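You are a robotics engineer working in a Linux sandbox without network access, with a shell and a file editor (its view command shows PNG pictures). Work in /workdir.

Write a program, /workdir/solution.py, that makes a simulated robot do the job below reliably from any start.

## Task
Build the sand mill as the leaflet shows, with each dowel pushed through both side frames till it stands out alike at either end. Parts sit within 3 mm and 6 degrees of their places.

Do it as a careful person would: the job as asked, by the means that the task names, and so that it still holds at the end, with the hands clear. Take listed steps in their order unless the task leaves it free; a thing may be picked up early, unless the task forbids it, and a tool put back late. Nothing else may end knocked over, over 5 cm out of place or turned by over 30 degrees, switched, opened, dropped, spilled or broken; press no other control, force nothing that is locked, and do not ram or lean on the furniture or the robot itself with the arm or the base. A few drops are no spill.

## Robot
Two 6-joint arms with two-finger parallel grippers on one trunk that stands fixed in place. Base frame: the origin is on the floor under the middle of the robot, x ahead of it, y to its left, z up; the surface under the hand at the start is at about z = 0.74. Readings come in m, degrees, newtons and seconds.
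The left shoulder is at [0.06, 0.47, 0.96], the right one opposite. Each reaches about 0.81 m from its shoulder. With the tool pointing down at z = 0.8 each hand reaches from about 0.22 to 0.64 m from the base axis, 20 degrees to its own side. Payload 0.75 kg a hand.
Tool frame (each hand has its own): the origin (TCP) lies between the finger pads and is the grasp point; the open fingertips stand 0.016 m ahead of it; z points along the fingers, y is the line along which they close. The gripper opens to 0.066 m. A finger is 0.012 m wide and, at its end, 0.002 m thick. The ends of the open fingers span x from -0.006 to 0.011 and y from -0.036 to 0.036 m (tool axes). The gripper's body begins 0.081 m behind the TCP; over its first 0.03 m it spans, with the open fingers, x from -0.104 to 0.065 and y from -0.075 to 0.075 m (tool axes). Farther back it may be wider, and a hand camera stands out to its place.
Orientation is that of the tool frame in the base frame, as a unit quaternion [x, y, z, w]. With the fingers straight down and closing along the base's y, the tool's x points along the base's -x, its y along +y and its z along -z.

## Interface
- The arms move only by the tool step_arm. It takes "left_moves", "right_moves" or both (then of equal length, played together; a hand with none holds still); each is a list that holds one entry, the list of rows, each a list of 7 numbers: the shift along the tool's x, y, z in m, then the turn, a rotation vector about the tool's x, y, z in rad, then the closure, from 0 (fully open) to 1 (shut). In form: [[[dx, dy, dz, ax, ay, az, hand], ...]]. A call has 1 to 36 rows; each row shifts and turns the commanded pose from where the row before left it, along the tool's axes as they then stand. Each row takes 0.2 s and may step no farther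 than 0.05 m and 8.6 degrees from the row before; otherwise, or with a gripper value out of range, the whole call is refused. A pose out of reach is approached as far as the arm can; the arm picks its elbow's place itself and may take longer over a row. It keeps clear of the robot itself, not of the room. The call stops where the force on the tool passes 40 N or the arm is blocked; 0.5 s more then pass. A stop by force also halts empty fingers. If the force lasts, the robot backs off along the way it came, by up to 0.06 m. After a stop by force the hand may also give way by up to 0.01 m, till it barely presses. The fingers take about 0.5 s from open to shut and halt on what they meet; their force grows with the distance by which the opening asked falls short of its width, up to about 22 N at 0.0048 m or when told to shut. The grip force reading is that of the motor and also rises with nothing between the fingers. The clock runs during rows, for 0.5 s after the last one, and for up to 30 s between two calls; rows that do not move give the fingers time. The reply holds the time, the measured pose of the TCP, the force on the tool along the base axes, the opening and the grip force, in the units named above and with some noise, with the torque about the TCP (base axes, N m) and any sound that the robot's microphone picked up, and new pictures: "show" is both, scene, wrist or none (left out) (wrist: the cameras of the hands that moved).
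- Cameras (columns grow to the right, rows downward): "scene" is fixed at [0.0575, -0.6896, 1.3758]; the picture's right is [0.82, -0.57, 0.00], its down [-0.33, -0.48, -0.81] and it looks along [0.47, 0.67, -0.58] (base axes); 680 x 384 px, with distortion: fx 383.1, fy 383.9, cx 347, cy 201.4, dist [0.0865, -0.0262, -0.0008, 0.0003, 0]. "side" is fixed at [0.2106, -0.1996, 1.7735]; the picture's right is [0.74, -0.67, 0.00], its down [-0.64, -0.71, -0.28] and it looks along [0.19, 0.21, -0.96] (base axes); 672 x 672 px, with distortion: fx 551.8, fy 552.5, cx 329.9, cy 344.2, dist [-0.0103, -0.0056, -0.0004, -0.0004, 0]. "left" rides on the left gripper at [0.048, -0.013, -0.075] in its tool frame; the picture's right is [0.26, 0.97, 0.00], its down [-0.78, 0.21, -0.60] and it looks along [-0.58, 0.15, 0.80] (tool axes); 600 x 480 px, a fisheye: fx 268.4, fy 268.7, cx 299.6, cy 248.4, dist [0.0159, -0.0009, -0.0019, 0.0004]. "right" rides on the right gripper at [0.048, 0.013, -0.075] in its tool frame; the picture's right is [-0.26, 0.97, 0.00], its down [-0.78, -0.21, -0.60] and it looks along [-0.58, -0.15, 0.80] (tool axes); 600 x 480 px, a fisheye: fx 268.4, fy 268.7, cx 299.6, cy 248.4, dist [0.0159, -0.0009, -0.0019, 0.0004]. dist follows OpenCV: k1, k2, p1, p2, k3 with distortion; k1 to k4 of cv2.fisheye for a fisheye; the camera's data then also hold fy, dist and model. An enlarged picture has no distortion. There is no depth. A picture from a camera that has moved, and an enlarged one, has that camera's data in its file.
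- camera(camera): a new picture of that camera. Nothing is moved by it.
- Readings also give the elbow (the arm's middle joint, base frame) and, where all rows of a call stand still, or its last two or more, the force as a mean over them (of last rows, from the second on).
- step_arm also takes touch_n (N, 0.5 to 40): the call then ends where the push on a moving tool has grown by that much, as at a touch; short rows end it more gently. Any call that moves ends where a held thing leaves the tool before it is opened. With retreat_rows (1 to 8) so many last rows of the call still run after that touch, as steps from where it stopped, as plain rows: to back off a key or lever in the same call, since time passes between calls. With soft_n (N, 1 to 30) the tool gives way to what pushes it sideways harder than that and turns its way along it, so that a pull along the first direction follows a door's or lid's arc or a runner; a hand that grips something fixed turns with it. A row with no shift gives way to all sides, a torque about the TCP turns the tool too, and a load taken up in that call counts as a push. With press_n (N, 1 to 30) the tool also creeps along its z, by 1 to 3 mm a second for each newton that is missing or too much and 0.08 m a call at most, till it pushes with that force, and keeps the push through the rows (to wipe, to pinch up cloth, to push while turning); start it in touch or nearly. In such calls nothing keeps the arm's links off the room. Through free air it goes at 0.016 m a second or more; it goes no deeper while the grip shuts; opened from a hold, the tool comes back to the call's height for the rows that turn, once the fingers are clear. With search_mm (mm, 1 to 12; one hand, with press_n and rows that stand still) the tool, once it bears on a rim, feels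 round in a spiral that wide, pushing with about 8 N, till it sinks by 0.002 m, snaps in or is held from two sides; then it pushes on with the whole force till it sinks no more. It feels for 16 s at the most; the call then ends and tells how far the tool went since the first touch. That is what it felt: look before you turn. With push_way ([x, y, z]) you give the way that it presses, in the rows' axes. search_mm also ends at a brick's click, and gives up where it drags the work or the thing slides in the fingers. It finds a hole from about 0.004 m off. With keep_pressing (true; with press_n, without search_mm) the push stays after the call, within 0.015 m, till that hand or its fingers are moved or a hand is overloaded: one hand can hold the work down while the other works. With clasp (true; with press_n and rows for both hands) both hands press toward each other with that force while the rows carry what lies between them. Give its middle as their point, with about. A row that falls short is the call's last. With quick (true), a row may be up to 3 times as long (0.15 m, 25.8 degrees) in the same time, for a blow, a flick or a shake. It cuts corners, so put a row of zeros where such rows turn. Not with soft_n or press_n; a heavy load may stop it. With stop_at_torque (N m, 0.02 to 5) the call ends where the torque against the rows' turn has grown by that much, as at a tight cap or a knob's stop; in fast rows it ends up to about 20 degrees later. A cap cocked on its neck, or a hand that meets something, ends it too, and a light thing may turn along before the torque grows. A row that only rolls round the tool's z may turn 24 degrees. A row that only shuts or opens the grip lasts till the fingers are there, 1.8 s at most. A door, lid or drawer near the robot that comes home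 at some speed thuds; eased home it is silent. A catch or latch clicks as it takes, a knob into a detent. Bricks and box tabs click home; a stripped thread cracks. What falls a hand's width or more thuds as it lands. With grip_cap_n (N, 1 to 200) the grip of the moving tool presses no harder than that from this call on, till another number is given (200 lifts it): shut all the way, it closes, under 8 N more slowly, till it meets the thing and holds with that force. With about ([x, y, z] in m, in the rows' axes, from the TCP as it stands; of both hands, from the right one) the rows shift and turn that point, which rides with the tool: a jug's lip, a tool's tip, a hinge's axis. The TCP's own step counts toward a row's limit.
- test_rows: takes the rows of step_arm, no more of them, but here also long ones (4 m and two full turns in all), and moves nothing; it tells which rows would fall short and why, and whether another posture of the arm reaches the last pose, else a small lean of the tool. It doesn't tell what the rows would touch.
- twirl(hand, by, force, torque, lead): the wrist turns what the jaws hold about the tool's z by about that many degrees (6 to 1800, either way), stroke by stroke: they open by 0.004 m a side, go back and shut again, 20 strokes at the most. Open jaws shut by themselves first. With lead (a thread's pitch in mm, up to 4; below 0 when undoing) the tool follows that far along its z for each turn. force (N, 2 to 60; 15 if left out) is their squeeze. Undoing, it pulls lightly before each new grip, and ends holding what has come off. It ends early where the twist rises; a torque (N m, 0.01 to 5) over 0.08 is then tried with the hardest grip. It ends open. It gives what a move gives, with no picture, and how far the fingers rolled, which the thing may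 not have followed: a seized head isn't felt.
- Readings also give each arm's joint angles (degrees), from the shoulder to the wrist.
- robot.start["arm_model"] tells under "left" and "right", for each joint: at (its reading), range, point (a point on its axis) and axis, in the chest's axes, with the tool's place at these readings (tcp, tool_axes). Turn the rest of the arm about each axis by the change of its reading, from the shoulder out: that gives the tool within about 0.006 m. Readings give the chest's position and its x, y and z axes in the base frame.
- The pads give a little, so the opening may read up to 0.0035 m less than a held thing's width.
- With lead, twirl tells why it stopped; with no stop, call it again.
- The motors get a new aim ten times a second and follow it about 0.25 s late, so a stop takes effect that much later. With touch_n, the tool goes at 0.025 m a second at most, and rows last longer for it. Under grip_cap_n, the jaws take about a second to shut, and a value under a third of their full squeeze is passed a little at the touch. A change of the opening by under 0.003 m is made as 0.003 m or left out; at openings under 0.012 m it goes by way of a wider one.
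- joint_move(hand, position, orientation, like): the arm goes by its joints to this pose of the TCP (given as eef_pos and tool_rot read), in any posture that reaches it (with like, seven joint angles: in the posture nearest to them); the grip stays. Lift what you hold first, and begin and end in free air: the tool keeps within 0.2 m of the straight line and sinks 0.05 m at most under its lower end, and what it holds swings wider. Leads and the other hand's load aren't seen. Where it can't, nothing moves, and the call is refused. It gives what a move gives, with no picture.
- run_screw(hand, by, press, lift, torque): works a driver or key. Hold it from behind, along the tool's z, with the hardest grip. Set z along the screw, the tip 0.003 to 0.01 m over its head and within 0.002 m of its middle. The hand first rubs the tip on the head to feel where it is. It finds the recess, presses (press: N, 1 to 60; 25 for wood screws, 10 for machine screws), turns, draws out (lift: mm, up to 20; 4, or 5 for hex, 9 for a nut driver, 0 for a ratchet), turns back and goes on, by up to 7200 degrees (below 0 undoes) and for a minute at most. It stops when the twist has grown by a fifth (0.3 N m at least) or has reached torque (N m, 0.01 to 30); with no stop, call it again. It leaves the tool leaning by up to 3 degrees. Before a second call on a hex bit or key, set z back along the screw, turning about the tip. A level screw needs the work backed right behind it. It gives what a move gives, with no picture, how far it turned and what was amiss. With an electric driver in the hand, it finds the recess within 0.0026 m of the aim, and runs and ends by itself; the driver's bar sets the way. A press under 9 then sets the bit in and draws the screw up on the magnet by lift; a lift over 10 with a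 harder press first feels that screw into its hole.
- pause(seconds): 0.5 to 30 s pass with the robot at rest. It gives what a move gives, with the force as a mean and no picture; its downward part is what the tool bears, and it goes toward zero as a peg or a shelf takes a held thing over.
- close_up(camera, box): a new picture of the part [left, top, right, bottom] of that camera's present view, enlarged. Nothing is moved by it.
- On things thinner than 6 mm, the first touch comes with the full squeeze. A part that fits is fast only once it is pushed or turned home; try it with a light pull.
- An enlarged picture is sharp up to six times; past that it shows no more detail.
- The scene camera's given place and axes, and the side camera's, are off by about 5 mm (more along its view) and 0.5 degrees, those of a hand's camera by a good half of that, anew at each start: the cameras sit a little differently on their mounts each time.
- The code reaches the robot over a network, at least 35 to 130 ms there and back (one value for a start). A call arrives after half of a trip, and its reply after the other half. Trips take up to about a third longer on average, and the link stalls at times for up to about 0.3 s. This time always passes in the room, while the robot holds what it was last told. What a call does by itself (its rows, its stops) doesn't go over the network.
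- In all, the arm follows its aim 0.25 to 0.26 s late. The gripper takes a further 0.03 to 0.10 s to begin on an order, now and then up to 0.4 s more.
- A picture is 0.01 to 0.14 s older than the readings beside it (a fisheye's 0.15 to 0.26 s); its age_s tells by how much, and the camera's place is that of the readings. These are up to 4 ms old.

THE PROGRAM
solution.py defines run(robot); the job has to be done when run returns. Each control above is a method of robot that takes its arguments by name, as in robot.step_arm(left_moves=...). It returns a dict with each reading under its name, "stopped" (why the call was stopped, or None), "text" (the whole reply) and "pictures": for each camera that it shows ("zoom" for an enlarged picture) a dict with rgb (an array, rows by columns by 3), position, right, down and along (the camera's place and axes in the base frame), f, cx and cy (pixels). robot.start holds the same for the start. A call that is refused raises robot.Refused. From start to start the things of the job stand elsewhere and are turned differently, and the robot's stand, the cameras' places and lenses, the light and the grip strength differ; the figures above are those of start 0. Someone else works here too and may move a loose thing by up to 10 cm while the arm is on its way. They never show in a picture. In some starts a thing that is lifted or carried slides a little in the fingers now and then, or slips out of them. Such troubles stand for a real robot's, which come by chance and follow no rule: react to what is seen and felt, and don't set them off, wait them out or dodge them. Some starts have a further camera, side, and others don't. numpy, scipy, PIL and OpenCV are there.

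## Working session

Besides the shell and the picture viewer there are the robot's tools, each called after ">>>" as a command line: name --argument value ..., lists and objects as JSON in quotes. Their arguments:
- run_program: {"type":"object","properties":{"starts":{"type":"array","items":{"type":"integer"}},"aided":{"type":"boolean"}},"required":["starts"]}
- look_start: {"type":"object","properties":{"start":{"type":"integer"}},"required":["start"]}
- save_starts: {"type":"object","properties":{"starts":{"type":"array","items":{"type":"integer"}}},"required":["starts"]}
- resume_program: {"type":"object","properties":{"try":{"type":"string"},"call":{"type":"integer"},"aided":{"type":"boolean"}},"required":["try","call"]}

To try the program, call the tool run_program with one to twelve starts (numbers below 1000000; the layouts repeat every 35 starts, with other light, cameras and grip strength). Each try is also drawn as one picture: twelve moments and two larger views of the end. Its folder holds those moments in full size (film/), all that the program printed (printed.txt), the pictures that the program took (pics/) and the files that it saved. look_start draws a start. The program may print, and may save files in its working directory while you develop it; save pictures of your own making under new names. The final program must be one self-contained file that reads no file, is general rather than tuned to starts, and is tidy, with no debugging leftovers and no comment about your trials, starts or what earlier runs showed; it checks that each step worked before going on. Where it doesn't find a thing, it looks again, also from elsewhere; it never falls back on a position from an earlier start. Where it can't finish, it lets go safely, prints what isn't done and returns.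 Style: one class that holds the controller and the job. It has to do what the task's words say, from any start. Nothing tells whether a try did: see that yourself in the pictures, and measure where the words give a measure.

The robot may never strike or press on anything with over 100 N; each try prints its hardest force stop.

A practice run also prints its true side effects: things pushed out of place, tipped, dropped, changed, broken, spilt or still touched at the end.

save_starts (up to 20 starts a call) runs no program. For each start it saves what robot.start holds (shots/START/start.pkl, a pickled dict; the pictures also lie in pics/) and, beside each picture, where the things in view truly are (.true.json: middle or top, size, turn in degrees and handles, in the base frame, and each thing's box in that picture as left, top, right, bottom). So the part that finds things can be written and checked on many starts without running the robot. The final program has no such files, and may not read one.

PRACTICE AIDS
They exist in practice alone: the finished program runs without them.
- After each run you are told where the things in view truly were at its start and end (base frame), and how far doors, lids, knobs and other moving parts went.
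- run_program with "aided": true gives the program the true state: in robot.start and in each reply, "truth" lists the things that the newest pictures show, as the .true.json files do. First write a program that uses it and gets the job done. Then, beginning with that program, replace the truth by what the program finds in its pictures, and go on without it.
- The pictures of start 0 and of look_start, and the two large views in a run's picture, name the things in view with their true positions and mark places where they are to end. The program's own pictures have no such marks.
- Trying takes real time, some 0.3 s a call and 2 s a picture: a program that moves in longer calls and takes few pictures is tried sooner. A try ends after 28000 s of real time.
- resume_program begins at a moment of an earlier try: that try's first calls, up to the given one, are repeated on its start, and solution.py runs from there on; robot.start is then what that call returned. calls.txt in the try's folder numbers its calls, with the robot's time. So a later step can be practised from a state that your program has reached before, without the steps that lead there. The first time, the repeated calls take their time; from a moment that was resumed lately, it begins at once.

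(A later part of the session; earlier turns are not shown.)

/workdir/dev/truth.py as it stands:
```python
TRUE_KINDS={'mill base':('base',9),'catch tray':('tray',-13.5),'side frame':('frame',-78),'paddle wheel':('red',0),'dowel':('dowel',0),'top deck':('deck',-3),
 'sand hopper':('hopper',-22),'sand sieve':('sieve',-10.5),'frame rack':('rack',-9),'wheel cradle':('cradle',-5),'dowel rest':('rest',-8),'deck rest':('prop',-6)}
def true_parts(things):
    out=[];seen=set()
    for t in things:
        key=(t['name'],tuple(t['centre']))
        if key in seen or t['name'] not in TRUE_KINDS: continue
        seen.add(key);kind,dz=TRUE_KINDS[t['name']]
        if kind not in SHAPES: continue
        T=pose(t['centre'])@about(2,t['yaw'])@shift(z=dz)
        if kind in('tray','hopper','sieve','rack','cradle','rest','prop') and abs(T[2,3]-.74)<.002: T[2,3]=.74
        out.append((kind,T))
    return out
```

```bash
cd /workdir && cat src/k_run.py && cat dev/x_all.py && cat dev/harness.py
```

```text
    def assemble(self):
        """Does the steps of the leaflet that are still to do."""
        if self.missing(*HOLDS):
            self.survey()
        if not (self.fitted or self.dowels and np.allclose(self.site, self.place("base"), atol=0.03)):
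            self.empty_hands(but="base")
            self.place_base()
            back = inv(self.place("base"))
            self.frames = sorted(NAMES["frame"], key=lambda name: self.place(name)[0, 3])
            self.dowels = sorted(NAMES["dowel"], key=lambda name: norm((back @ self.place(name))[:3, 3]))
            self.first_side = np.sign((back @ self.place(self.frames[0]))[1, 3])

        def on(part, x=0, y=0, z=0):
            return lambda: self.place(part) @ shift(x, y, z)

        steps = [(self.seat, "tray", on("base", z=-12), 12, ["base"], "base"),
                 (self.seat, self.frames[0], on("base", y=25 * self.first_side), 11, ["base"], "base"),
                 (self.seat, self.frames[1], on("base", y=-25 * self.first_side), 11, ["base"], "base"),
                 (self.axle, self.dowels[0], "low axle", "yellow"),
                 (self.axle, self.dowels[1], "high axle", "red"),
                 (self.seat, "deck", lambda: self.across_frames(0, 140), 27, self.frames, "base"),
                 (self.pin, self.dowels[2], "low pin"),
                 (self.pin, self.dowels[3], "high pin"),
                 (self.seat, "hopper", on("deck", -14, 0, -6), 12, ["deck"], "deck"),
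                 (self.seat, "sieve", on("hopper", z=37), 7, ["deck", "hopper"], "hopper")]
        for step, name, *details in steps:
            if name not in self.fitted:
                step(name, *details)
        self.check_seat("hopper", "sieve")

    # ------------------------------------------------------------ setbacks

    def withdraw(self, hand):
        """Takes a hand out of a narrow place, the way that it came."""
        name = self.held(hand)
        if name in self.fitted and name in self.dowels and self.to_go(name) > 52:
            self.pull_out(hand)
        if name in self.fitted:
            return self.let_go(hand, "base", 30 if name in self.dowels else 110)
        if name is None:
            if self.closure[hand] == 1:
                self.set_opening(hand, self.opening[hand] + SLACK, 3)
            way = -self.place(hand)[:3, 2]
        elif name in self.dowels and self.gaps(hand, self.q[hand], boxes_of([(SITE, self.place("base"))])) < -0.04:
            way = -self.place(name)[:3, 1]
        else:
            way = Z
        tools = pose(np.arange(0, 0.121, 0.01)[:, None] * way) @ self.place(hand)
        q = self.joints(hand, tools)
        reach = np.isfinite(q).all(1).cumprod().sum()
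        gaps = self.gaps(hand, q[:reach], self.obstacles(hand)).clip(max=0.015)
        if gaps.argmax():
            self.line(hand, tools[gaps.argmax()], 0.15, False)

    def empty_hands(self, but=None):
        """Sets down what the hands hold: properly if that can be done, else just as it is."""
        for hand in HANDS:
            name = self.held(hand)
            try:
                if name not in (None, but):
                    self.put_aside(name, self.holder if name in WHEELS else None)
            except Setback:
                if self.dropped(hand) or self.parent[name] not in HANDS:
                    raise
                self.lay_down(self.parent[name])
                self.find(name)

    def dropped(self, hand):
        """Whether the part that a hand should hold is gone."""
        return bool(self.held(hand)) and self.opening[hand] < min(self.gripped[hand] / 3, 2)

    def recover(self, suspects, again):
        """After a setback: frees the hands, and finds out where everything is."""
        self.aim, self.firm = dict.fromkeys(HANDS), set()
        for hand in HANDS:
            self.limit_grip(hand, 200)
        self.take(self.robot.pause(seconds=1.0))
        self.lost.update(name for name in suspects if name in self.kind and self.parent[name] not in HANDS)
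        for hand in filter(self.dropped, HANDS):
            name = self.held(hand)
            self.attach(name, "base" if name in self.fitted else None)
            self.loosen(name, self.jolt(name))
            if name not in self.fitted:
                self.local[name][2, 3] = TABLE_TOP
                self.lost.add(name)
        for hand in sorted(HANDS, key=lambda hand: self.held(hand) not in self.dowels):
            self.withdraw(hand)
        for hand in HANDS:
            name = self.held(hand)
            if name in suspects:
                self.loosen(name, self.jolt(name))
                if not self.held(OTHER[hand]) and self.watch(OTHER[hand], self.place(name)[:3, 3], [name]):
                    self.look(OTHER[hand], name)
                again |= self.look(hand, name)[0] is False
        if self.fitted:
            self.jostled(2, 2)
        off, dowel = self.worst_dowel()
        if off > 23:
            self.loosen(dowel, spread(3, 6))
            self.thread(dowel)
        self.find_lost()
        if again or off > 3 or abs(self.worst_lean()) > 2:
            self.empty_hands()
        if not self.missing(*HOLDS) and not any(map(self.held, HANDS)):
            self.review()
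            self.settle()

    def find_lost(self):
        while self.lost:
            name = min(self.lost)
            self.find(name)
            self.lost.discard(name)

    def build(self):
        """Builds the mill, and takes the work up again after setbacks. True if it is done."""
        setbacks = []
        while sum(done == len(self.fitted) for done, _ in setbacks) < 8 and len(setbacks) < 25:
            try:
                if setbacks:
                    self.recover(setbacks[-1][1][1:], setbacks.count(setbacks[-1]) > 1)
                self.assemble()
                return True
            except (Setback, self.robot.Refused) as error:
                print("Setback:", error.args[0])
                say('SETBACK',error.args,[f.name for f in traceback.extract_tb(error.__traceback__)][1:])
                setbacks.append((len(self.fitted), error.args))
            except Failure as error:
                print("Giving up:", error)
                break
        return False

    def finish(self):
        """Sets down what the hands still hold, and takes them out of the way."""
        for step in (*(partial(self.withdraw, hand) for hand in HANDS), self.empty_hands,
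                     *(partial(self.step_aside, hand) for hand in HANDS)):
            try:
                step()
            except (Setback, Failure, self.robot.Refused) as error:
                print("While clearing away:", error.args[0])


def run(robot):
    mill = SandMill(robot)
    done = mill.build()
    mill.finish()
    if not done:
        parts = [name for kind in HOLDS for name in NAMES.get(kind, [kind]) if name not in ("base", *mill.fitted)]
        print("Not done:", ", ".join(parts) or "the last check of the mill")
exec(open('/workdir/dev/harness.py').read())
def dump():
    for n,v in(('matches',MATCHES),('pics',PICS),('servo',SERVO)): pickle.dump(v,open(n+'.pkl','wb'))
def checkpoint(name):
    f=getattr(SandMill,name)
    def g(self,*a,**k):
        try: return f(self,*a,**k)
        finally: save(self,f'{SPY.n}_{name}');dump()
    setattr(SandMill,name,g)
for _n in('survey','place_base','seat','axle','pin','recover'): checkpoint(_n)
def run(robot):
    m,tag=begin(robot)
    try:
        done=m.build();m.finish()
        print('DONE' if done else 'NOT DONE',list(m.fitted),'t',SPY.t,'calls',SPY.n,'cpu',time.process_time())
    except Exception as e:
        print('FAILED',repr(e));say(traceback.format_exc())
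    dump()
import pickle, os, sys, time, json, traceback
sys.path[:0]=['/workdir','/workdir/dev']
exec(open('/workdir/dev/truth.py').read())
np.set_printoptions(precision=2,suppress=True,linewidth=200)
def mmdeg(T): return np.round(log(T)/np.r_[[MM]*3,[DEG]*3],1)
class Spy:
    def __init__(s,r): s.r=r;s.start=r.start;s.Refused=r.Refused;s.n=0;s.pic=0;s.t=0;s.truth=[]
    known=[];over=False
    def dog(s,truth):
        for x in truth:
            same=[y for y in s.known if y['name']==x['name']];d=[np.abs(np.subtract(x['centre'],y['centre'])).max() for y in same]
            if x['name'] in('leaflet',) or x['centre'][2]>0.95 or (d and min(d)<0.0025): continue
            if WATCH and d and min(d)<0.02: s.known.remove(same[int(np.argmin(d))]);say('  MOVED',x['name'],same[int(np.argmin(d))]['centre'],'->',x['centre'],x.get('tilt'))
            s.known.append(x)
    def __getattr__(s,k):
        f=getattr(s.r,k)
        def g(**a):
            if s.t>LIMIT and not s.over: s.over=True;raise Failure('dev time limit')
            s.n+=1;out=f(**a);s.t=out.get('t',s.t)
            if out.get('pictures'): s.pic+=1;s.truth=out.get('truth',[])
            if k=='step_arm' and WATCH: s.dog(s.r.camera(camera='scene').get('truth') or [])
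            else: s.dog(out.get('truth') or [])
            if k in('step_arm','joint_move'):
                extra=[l for l in out['text'].split('\n') if not l.startswith(('t:','left_','right_','chest','truth','left joints','right joints')) and l.strip()]
                if extra or out['stopped']: say('  TEXT',out['stopped'],' | '.join(extra)[:300])
            return out
        return g
LIMIT=2700
WATCH=os.path.exists('/workdir/tmp/watch')
LOG=open('log.txt','w');SPY=None;MATCHES=[]
def say(*a):
    print(f'[{SPY.n} {SPY.t:.0f}s]',*a,file=LOG,flush=True)
def wrap(name,after=None):
    f=getattr(SandMill,name)
    def g(self,*a,**k):
        say(name,*[x for x in a if isinstance(x,(str,int,np.integer,list))and len(str(x))<60]);t=time.process_time()
        out=f(self,*a,**k)
        if after: after(self,out,*a,**k)
        return out
    setattr(SandMill,name,g)
def state(self,out,hand,*a,**k):
    say('   ->',hand,'tcp',self.place(hand)[:3,3]/MM,'open %.1f'%self.opening[hand],'F',self.reply[hand+'_ft_force'],'grip',self.reply[hand+'_finger_force'])
for _n in('go','watch','pick','check_hold','let_go','hand_over','fetch','line_up','push_home','nudge','brace','settle','examine','move','seat','axle','pin','put_aside','survey','find','review','recover','withdraw','clear_site','place_base','finish','resume','pull_out','take_up','check_seat','lay_down','empty_hands','step_aside'): wrap(_n)
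for _n in('grip','press','limit_grip'): wrap(_n,state)
_trim=SandMill.trim
def trim(self,hand,T,*a,**k):
    d=mmdeg(inv(T)@self.place(hand));_trim(self,hand,T,*a,**k);say('  trim',hand,d,'->',mmdeg(inv(T)@self.place(hand)))
SandMill.trim=trim
_match=SandMill.match
def match(self,picture,name):
    cam=picture['hand']+' camera';guess=inv(self.place(cam))@self.place(name);doubt=self.doubt(name,cam)+MODEL_ERROR
    screens=self.screens(picture['hand'],self.place(cam),but=[name])
    jolt=self.jolt(name);out=_match(self,picture,name);f=self.last_fit
    MATCHES.append(dict(pic=picture['number'],name=name,kind=self.kind[name],guess=guess,doubt=doubt,jolt=jolt,out=out,pose=f and f['pose'],
        screens=[(next(k for k,v in FORMS.items() if v['solids'] is s),T,m) for s,T,m in screens]))
    say(f"  m{len(MATCHES)-1} p{picture['number']} {picture['hand'][0]}{'' if picture.get('model')=='fisheye' else 'z'} {name}: {out}",*([f"{'WIDE' if f.get('jolted') else ''} sh {f['share']:.2f}/{f['weakest']:.2f} n {f['count']} sur {f.get('surprise',0):.0f}",mmdeg(inv(guess)@f['pose'])] if f else []))
    return out
SandMill.match=match
PICS={}
_develop=SandMill.develop
def develop(self,hand,picture):
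    out=_develop(self,hand,picture);out['number']=SPY.pic
    PICS[SPY.pic]={k:v for k,v in picture.items() if k!='rgb'}|{'table':self.table_tone[hand],'hand':hand,'eye':self.place(hand+' camera')}
    return out
SandMill.develop=develop
FORMS=dict(SHAPES,f1=FINGERS[1],f2=FINGERS[-1],pl=PALMS['left'],pr=PALMS['right'],link=LINK)
SERVO=[]
_send=SandMill.send
def send(self,aims,**k):
    before=dict(self.q);_send(self,aims,**k)
    for h,p in aims.items(): SERVO.append(dict(n=SPY.n,hand=h,q0=before[h],q1=self.q[h],aims=backward(p),load=self.held(h),by=[f.name for f in traceback.extract_stack() if f.name in('trim','line','go','press','set_opening','send','play')][0]))
SandMill.send=send
def save(m,tag):
    pickle.dump(({k:v for k,v in m.__dict__.items() if k not in('robot','last_fit','fitted','lens','reply')}|{'fitted':list(m.fitted)},SPY.n,tag),open(f'state_{tag}.pkl','wb'));say('SAVED',tag)
def start_number(): return int(os.getcwd().split('start')[-1].split('_')[0])
def begin(robot):
    global SPY
    SPY=Spy(robot);SPY.dog(robot.start.get('truth') or [])
    if robot.start['t']>0:
        d,SPY.n,tag=pickle.load(open(open('/workdir/tmp/resume.txt').read().strip(),'rb'))
        m=SandMill.__new__(SandMill);m.__dict__.update(d);m.robot=SPY;m.take(robot.start)
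        return m,tag
    return SandMill(SPY),None
def steps(m,tag,todo):
    names=[n for n,_ in todo]
    try:
        for n,f in todo[names.index(tag)+1 if tag else 0:]:
            f();save(m,n)
    except Exception as e:
        print('FAILED',repr(e));say(traceback.format_exc())
    pickle.dump(MATCHES,open('matches.pkl','wb'));pickle.dump(SERVO,open('servo.pkl','wb'))
def truth_init(m):
    import tools_layout
    d=os.getcwd();os.chdir('/workdir');P=true_parts(tools_layout.things(int(d.split('start')[-1].split('_')[0])%35));os.chdir(d);n={}
    for kind,T in P:
        n[kind]=n.get(kind,0)+1
        m.add(kind+(f' {n[kind]}' if kind in('frame','dowel','red') else ''),None,T,spread((1,1,.3),(.3,.3,1)),kind)

def status(m):
    B=inv(m.place('base'));out=[]
    for n,k in m.kind.items():
        if m.carried_by(m.parent[n],'base'):
            T=B@m.place(n);out.append(f"{n} {np.round(T[:3,3]/MM,1)}"+(f" lean {-np.degrees(T[1,2]):.1f}" if k=='frame' else ''))
    say('STATUS',*out)
    if 'truth' not in m.robot.start: return
    t=m.robot.camera(camera='scene').get('truth') or [];b=[x for x in t if x['name']=='mill base']
    if b:
        Bt=inv(pose(b[0]['centre'])@about(2,b[0]['yaw'])@shift(z=9))
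        say('TRUTH',*[f"{x['name'][-5:]} {np.round(apply(Bt,x['centre'])/MM)}"+(f" t{x['tilt']}" if 'frame' in x['name'] else '') for x in t if x is not b[0] and 'tray' not in x['name'] and np.abs(apply(Bt,x['centre'])[:2]).max()<.08])
```

```bash
cd /workdir && sed -n 275,295p src/i_job.py && cat src/a_head.py && cat src/h_handle.py
```

```text
        self.check_hold(pusher)
        self.fetch(wheel, self.first_hold(wheel, target(), 0.06 * Z, [holder]))
        if not self.held(pusher):
            raise Setback(f"the {wheel} wheel is hard to get at")

    def pair(self, target):
        """The turns for the held wheel and the held dowel at which the two hands have the most room."""
        holder, pusher = self.holder, OTHER[self.holder]
        rolls, roll_costs = self.turn_costs(pusher, target, 0.1 * target[:3, 1])
        pushing = self.joints(pusher, self.bring(pusher, target @ rolls @ shift(y=-20)))
        roll_costs = roll_costs + 0.3 * np.abs(pushing - self.q[pusher]).max(1)
        best = (np.inf,)
        for turn, cost in zip(*self.turn_costs(holder, target, 0.06 * Z)):
            shapes = [s for tool in self.bring(holder, shift(z=[0, 40]) @ target @ turn) for s in hand_shapes(holder, tool, 52)]
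            total = cost + roll_costs + 3 * np.maximum(1 - self.gaps(pusher, pushing, boxes_of(shapes), 11) / 0.04, 0) ** 2
            if total.min() < best[0]:
                best = (total.min(), turn, rolls[total.argmin()])
        return best[1:]

    def axle(self, dowel, hole, wheel):
        """Holds a wheel between the frames and pushes a dowel through all three."""
"""Builds the sand mill with two arms and their hand cameras.

Pictures are matched against models of the parts. One Kalman filter keeps the poses of all parts
together with the errors of both arms, so that each picture also calibrates the arm that took it.
"""
from functools import partial
from itertools import product

import cv2
import numpy as np
from scipy.sparse.csgraph import dijkstra
from scipy.spatial import ConvexHull
from scipy.spatial.transform import Rotation

cv2.setNumThreads(1)
MM = 1e-3
DEG = np.pi / 180
X, Y, Z = np.eye(3)
TABLE_TOP = 0.74


# ---------------------------------------------------------------- rigid motions
# Poses are 4 x 4 matrices; most of these functions also take stacks of them.

def spin(axis, angle):
    """The turn about axis 0, 1 or 2."""
    turn = np.zeros(np.shape(angle) + (3, 3))
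    a, b = (axis + 1) % 3, (axis + 2) % 3
    turn[..., axis, axis] = 1
    turn[..., a, a] = turn[..., b, b] = np.cos(angle)
    turn[..., b, a] = np.sin(angle)
    turn[..., a, b] = -turn[..., b, a]
    return turn


def pose(place=(0, 0, 0), turn=np.eye(3)):
    T = np.zeros(np.broadcast_shapes(np.shape(place)[:-1], turn.shape[:-2]) + (4, 4))
    T[..., :3, :3], T[..., :3, 3], T[..., 3, 3] = turn, place, 1
    return T


def shift(x=0, y=0, z=0):
    """A pure shift, given in millimetres."""
    return pose(np.stack(np.broadcast_arrays(x, y, z), -1) * MM)


def about(axis, degrees):
    return pose(turn=spin(axis, np.asarray(degrees) * DEG))


def inv(T):
    back = np.swapaxes(T[..., :3, :3], -1, -2)
    return pose(-(back @ T[..., :3, 3:])[..., 0], back)


def apply(T, points):
    moved = np.asarray(points) @ np.swapaxes(T[..., :3, :3], -1, -2)
    return moved + (T[..., :3, 3] if np.ndim(points) == 1 else T[..., None, :3, 3])


def exp(step):
    """The pose of a six-vector of shift and rotation vector."""
    return pose(step[..., :3], Rotation.from_rotvec(step[..., 3:]).as_matrix())


def log(T):
    return np.concatenate([T[..., :3, 3], Rotation.from_matrix(T[..., :3, :3]).as_rotvec()], -1)


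def adjoint(T):
    """Maps a small motion given in T's own axes to the axes that T is given in."""
    A = np.zeros((6, 6))
    A[:3, :3] = A[3:, 3:] = T[:3, :3]
    A[:3, 3:] = np.cross(T[:3, 3], T[:3, :3].T).T
    return A


def norm(v):
    return np.sqrt(np.einsum("...i,...i", v, v))


def unit(v):
    return v / np.maximum(norm(v), 1e-12)[..., None]


def nearest(turns, T):
    """The one of these turns that is most like the pose's."""
    return turns[np.einsum("kij,ij->k", turns[:, :3, :3], T[:3, :3]).argmax()]


def spread(mm, degrees):
    """A six-by-six covariance from deviations of place and turn (one value or three each)."""
    return np.diag(np.r_[np.broadcast_to(mm, 3) * MM, np.broadcast_to(degrees, 3) * DEG] ** 2)

    # ------------------------------------------------------------ handling parts

    def travel(self, hand, stops):
        for stop in stops:
            path = between(self.q[hand], stop, 16)
            narrow = self.gaps(hand, path, self.obstacles(hand)).min() < 0.7 * CLEARANCE
            self.follow(hand, path[1:], 0.5 if narrow or self.held(hand) in WHEELS else 1)

    def go(self, hand, goal, make_way=True):
        """Moves an arm through free air to a posture. The other arm steps aside if it has to."""
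        if np.allclose(goal, self.q[hand], atol=0.7 * DEG):
            return
        if not np.isfinite(goal).all():
            raise Setback(f"the {hand} arm is too short")
        stops = self.route(hand, goal, 1 if make_way else 3)
        if stops is None and make_way:
            self.step_aside(OTHER[hand], hand_shapes(hand, self.tool(hand, goal), FULL_OPENING))
            stops = self.route(hand, goal)
        if stops is None:
            raise Setback(f"the {hand} arm finds no way")
        self.travel(hand, stops)

    def step_aside(self, hand, keep_clear=()):
        """Takes an arm out of the other's way. A load stays over the table, on the arm's own side."""
        if hand in self.firm:
            return
        if not self.held(hand):
            return self.go(hand, PARKED[hand], False)
        places = self.dice.uniform((0.25, 0.15, 0.82), (0.55, 0.55, 1.05), (600, 3)) * [1, SIDE[hand], 1]
        q = self.joints(hand, pose(places, spin(2, self.dice.normal(0, 0.6, 600)) @ self.place(hand)[:3, :3]))
        q = q[np.isfinite(strain(q))]
        gap = self.gaps(hand, q, self.obstacles(hand, more=keep_clear))
        cost = strain(q) + self.load_risk(hand, q) + 0.5 * np.abs(q - self.q[hand]).max(1) - 50 * gap
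        cost -= 8 * SIDE[hand] * self.tool(hand, q)[:, 1, 3]
        self.go(hand, q[cost.argmin()], False)

    def clear_for(self, hand, tools, opening):
        """Has the other arm step aside if it is near these poses of the tool."""
        other = OTHER[hand]
        if self.gaps(hand, self.joints(hand, tools), boxes_of(self.arm_shapes(other)), opening).min() < 1.5 * CLEARANCE:
            self.step_aside(other, [shape for tool in tools for shape in hand_shapes(hand, tool, FULL_OPENING)])

    def watch(self, hand, focus, names, keep_clear=()):
        """Brings a hand to where it sees these parts well. False if it finds no such place."""
        if self.closure[hand] and not self.held(hand):
            self.set_opening(hand, FULL_OPENING)
        for k, q in enumerate(self.viewpoints(hand, focus, names, keep_clear)[:5]):
            stops = [] if np.allclose(q, self.q[hand], atol=0.7 * DEG) else self.route(hand, q, 1 + k // 2)
            if stops is not None:
                self.travel(hand, stops)
                return True
        return False

    def grip(self, hand, name, hold, grasp, askew=np.eye(4)):
        """Goes to a part, looking at it on the way in, and shuts the fingers on it."""
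        width = HOLDS[self.kind[name]]["width"][hold]
        opening = min(width + SLACK, FULL_OPENING)
        back = self.joints(hand, self.place(name) @ grasp @ shift(z=-60))
        wide = self.gaps(hand, back, self.obstacles(hand), FULL_OPENING) > 8 * MM
        self.set_opening(hand, FULL_OPENING if wide else opening)
        self.go(hand, back, self.parent[name] not in HANDS)
        if not self.look(hand, name, close=True)[0]:
            raise Setback(f"the {name} isn't where it was", name)
        self.set_opening(hand, opening)
        self.line(hand, self.place(name) @ grasp @ shift(z=-20), 0.5)
        if self.look(hand, name)[0] is False:
            raise Setback(f"the {name} isn't where it was", name)
        self.trim(hand, self.place(name) @ grasp, 1.5)
        self.set_opening(hand, 0, 4)
        if not width - 5 < self.opening[hand] < width + 7:
            raise Setback(f"the fingers missed the {name}", name)
        self.attach(name, hand)
        self.hold[hand], self.gripped[hand] = hold, self.opening[hand]
        square = grasp @ inv(askew)
        self.local[name] = exp(log(self.local[name] @ square) * [1, 0, 1, 0, 1, 0]) @ inv(square)
        self.loosen(name, spread(1, 1.5))
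        if name in self.dowels and grasp[1, 3] > 0:
            self.turn_round(name)

    def check_hold(self, hand, mm=1.0, degrees=1.5):
        """Measures anew how the part lies in the fingers."""
        name = self.held(hand)
        self.loosen(name, self.slip(name, mm, degrees))
        if self.look(hand, name)[0] is False:
            raise Setback(f"the {name} has slipped", name)

    def pick(self, hand, name, hold, grasp, askew):
        self.clear_for(hand, self.place(name) @ grasp @ shift(z=[0, -60]), FULL_OPENING)
        self.grip(hand, name, hold, grasp, askew)
        height = self.place(name)[2, 3] + LIFT
        for _ in range(2):
            if self.place(name)[2, 3] < height - 7 * MM:
                self.line(hand, pose((height - self.place(name)[2, 3]) * Z) @ self.place(hand), 0.2, False)
                self.check_hold(hand, 2, 3)

    def draw_back(self, hand, length):
        """Draws the tool straight back by so many millimetres, or as far as the arm can."""
        tools = self.place(hand) @ shift(z=-np.linspace(0, length, 12))
        q = self.joints(hand, tools)
        reach = np.cumprod(np.abs(np.diff(q, axis=0)).max(1) < 15 * DEG).sum()
        self.line(hand, tools[reach], 0.4)

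    def let_go(self, hand, parent, back=50, steady=None):
        """Opens the fingers and draws them back. Loose between them, a part is first steadied at that pose."""
        name, width = self.held(hand), self.opening[hand] + 1
        tool = None if steady is None else self.bring(hand, steady)
        self.attach(name, parent)
        if steady is not None:
            self.set_opening(hand, width + 3.5)
            self.trim(hand, pose(2 * MM * Z) @ tool, 1.0, 0.1)
            self.local[name] = inv(self.place(parent)) @ steady
        self.set_opening(hand, width + SLACK, 3)
        self.draw_back(hand, back)
        self.loosen(name, spread(0.7, 1))

    def hand_over(self, giver, value):
        """Passes a part to the other hand, in the air over the table."""
        name, taker = self.held(giver), OTHER[giver]
        kind, boxes = self.kind[name], self.obstacles(but=[name])
        cost = self.passes(kind, giver, inv(self.local[name]), self.opening[giver] + 1, value[taker])
        best = np.argsort(cost, None)[:min(24, np.isfinite(cost).sum())]
        turns, takes = np.unravel_index(best, cost.shape)
        grasps = symmetries(kind, 15)[turns] @ HOLDS[kind]["tool"][takes]
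        places = pose(self.dice.uniform((0.26, -0.25, 0.8), (0.55, 0.25, 1.1), (12000, 3)),
                      Rotation.random(12000, self.dice).as_matrix())
        giving = self.joints(giver, places @ inv(self.local[name]) @ shift(z=[[0], [-50]]))
        ease = strain(giving).mean(0) + 0.3 * np.nan_to_num(np.abs(giving[0] - self.q[giver]).max(1))
        some = np.argsort(ease)[:min(2000, np.isfinite(ease).sum())]
        places, giving = places[some], giving[:, some]
        taking = self.joints(taker, places[:, None] @ grasps @ shift(z=[[[0]], [[-60]]]))
        total = (ease[some] + 0.8 * self.load_risk(giver, giving[0]))[:, None] + strain(taking).mean(0) + cost.ravel()[best]
        total += 0.2 * np.nan_to_num(np.abs(taking[0] - PARKED[taker]).max(-1))
        total += np.where(np.abs(taking[0] - taking[1]).max(-1) < 30 * DEG, 0, np.inf)
        order = np.argsort(total, None)[:min(3000, np.isfinite(total).sum())]
        for first in range(0, len(order), 100):
            k, g = np.unravel_index(order[first:first + 100], total.shape)
            gap = np.minimum(self.gaps(giver, giving[:, k], boxes), self.gaps(taker, taking[:, k, g], boxes, FULL_OPENING))
            clear = np.flatnonzero(gap.min(0) > 1.3 * CLEARANCE)
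            if len(clear):
                k, g = k[clear[0]], g[clear[0]]
                break
        else:
            raise Setback(f"the {name} can't be passed on")
        self.clear_for(giver, self.tool(giver, giving[:, k]), None)
        self.go(giver, giving[0, k])
        self.check_hold(giver)
        self.grip(taker, name, takes[g], grasps[g])
        self.set_opening(giver, self.opening[giver] + SLACK + 1, 3)
        self.draw_back(giver, 50)
        self.check_hold(taker, 2, 4)

    def fetch(self, name, value):
        """Gets a part into a hand in one of the holds that are worth most. Gives the hand."""
        kind, free = self.kind[name], [hand for hand in HANDS if self.held(hand) in (None, name)]
        ahead = self.with_passes(kind, value, 2 * (len(free) - 1))
        if self.parent[name] not in HANDS:
            cost, hand, *grasp = self.best_grasp(name, ahead, free)
            if np.isinf(cost) and len(free) < 2:
                self.empty_hands()
                return self.fetch(name, value)
            if np.isinf(cost):
                raise Setback(f"the {name} is out of reach", name)
            self.pick(hand, name, *grasp)
        for rounds in (1, 0) if len(free) == 2 else ():
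            hand = self.parent[name]
            if self.hold[hand] is None or value[hand][self.hold[hand]] > ahead[hand][self.hold[hand]]:
                ahead = self.with_passes(kind, value, rounds)
                self.hand_over(hand, ahead)
        return self.parent[name]

    def move(self, name, spots, costs=0):
        """Sets a part down on the table, at the handiest of these poses."""
        hand = self.fetch(name, self.worth(name, spots, LIFT * Z, extra=costs))
        goals = spots[:, None] @ symmetries(self.kind[name])
        cost = self.efforts(hand, self.bring(hand, goals), self.opening[hand] + 1, np.reshape(costs, (-1, 1)),
                            self.obstacles(but=[name]), LIFT * Z)
        if np.isinf(cost.min()):
            self.hold[hand] = None
            raise Setback(f"there is no room to set the {name} down")
        goal = goals[np.unravel_index(cost.argmin(), cost.shape)]
        tools = self.bring(hand, shift(z=[0, 35]) @ goal)
        self.clear_for(hand, tools, None)
        self.go(hand, self.joints(hand, tools[1]))
        self.check_hold(hand)
        self.line(hand, self.bring(hand, shift(z=7) @ goal), 0.3)
        self.line(hand, self.bring(hand, shift(z=-1) @ goal), 0.1, False)
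        self.let_go(hand, None)
        self.ground(name, 12)
        self.loosen(name, self.jolt(name) / 4)
        if self.look(hand, name, close=True)[0] is False:
            raise Setback(f"the {name} didn't stay where it was put", name)

    def put_aside(self, name, taker=None):
        """Sets a part down in a free place that the work doesn't need; for a taker, where that hand can pick it up."""
        kind = self.kind[name]
        rest, turn, _ = RESTING[kind][kind in ("frame", "deck", "dowel")]
        x, y, turns = np.meshgrid(np.arange(240, 640, 25), np.arange(-500, 501, 25), np.arange(0, 2 * turn + 1, 30)[:-1 if turn else 1])
        spots = shift(x.ravel(), y.ravel(), TABLE_TOP / MM) @ about(2, turns.ravel()) @ rest
        points = apply(spots, SHAPES[kind]["points"])
        gap = box_gaps(points, boxes_of(self.things([name]) + self.reserved)).min(1)
        costs = 3 * np.maximum(1 - gap / 0.07, 0) ** 2 + 2 * norm(spots[:, :2, 3] - self.place(name)[:2, 3])
        costs[(gap < 0.02) | ~within(self.table, points, 0.04).all(1)] = np.inf
        tools = spots[:, None] @ symmetries(kind, 30) @ HOLDS[kind]["tool"][0]
        costs += np.min([strain(self.joints(hand, tools)) - 2 * tools[..., 2, 2] + 2 for hand in ([taker] if taker else HANDS)], (0, 2))
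        some = np.argsort(costs)[:min(600, np.isfinite(costs).sum()):6]
        if taker:
            costs[some] += self.efforts(taker, tools[some], HOLDS[kind]["width"][0], 0, self.obstacles(but=[name]), LIFT * Z).min(1)
        self.move(name, spots[some], costs[some])

    def lay_down(self, hand):
        """Lets go of a load just above a free part of the table, whichever way it lies in the fingers."""
        name, count = self.held(hand), 3000
        tools = pointing(*self.dice.uniform((-180, 0, -180), (180, 90, 180), (count, 3)).T)
        points = apply(tools @ self.local[name], SHAPES[self.kind[name]]["points"])
        places = np.c_[self.dice.uniform((0.25, -0.5), (0.6, 0.5), (count, 2)), TABLE_TOP + 6 * MM - points[..., 2].min(1)]
        tools = pose(places) @ tools
        q = self.joints(hand, shift(z=[[0], [40]]) @ tools)
        some = np.flatnonzero(np.isfinite(strain(q)).all(0))
        gap = box_gaps(points[some] + places[some, None], boxes_of(self.things([name]) + self.reserved)).min(1)
        cost = strain(q[0, some]) + self.load_risk(hand, q[0, some]) + 20 * places[some, 2] - 60 * gap
        cost[self.gaps(hand, q[0, some], self.obstacles(hand, [name]), self.opening[hand] + SLACK) < 8 * MM] += 100
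        self.go(hand, q[1, some[cost.argmin()]])
        self.line(hand, tools[some[cost.argmin()]], 0.2, False)
        self.let_go(hand, None)
```

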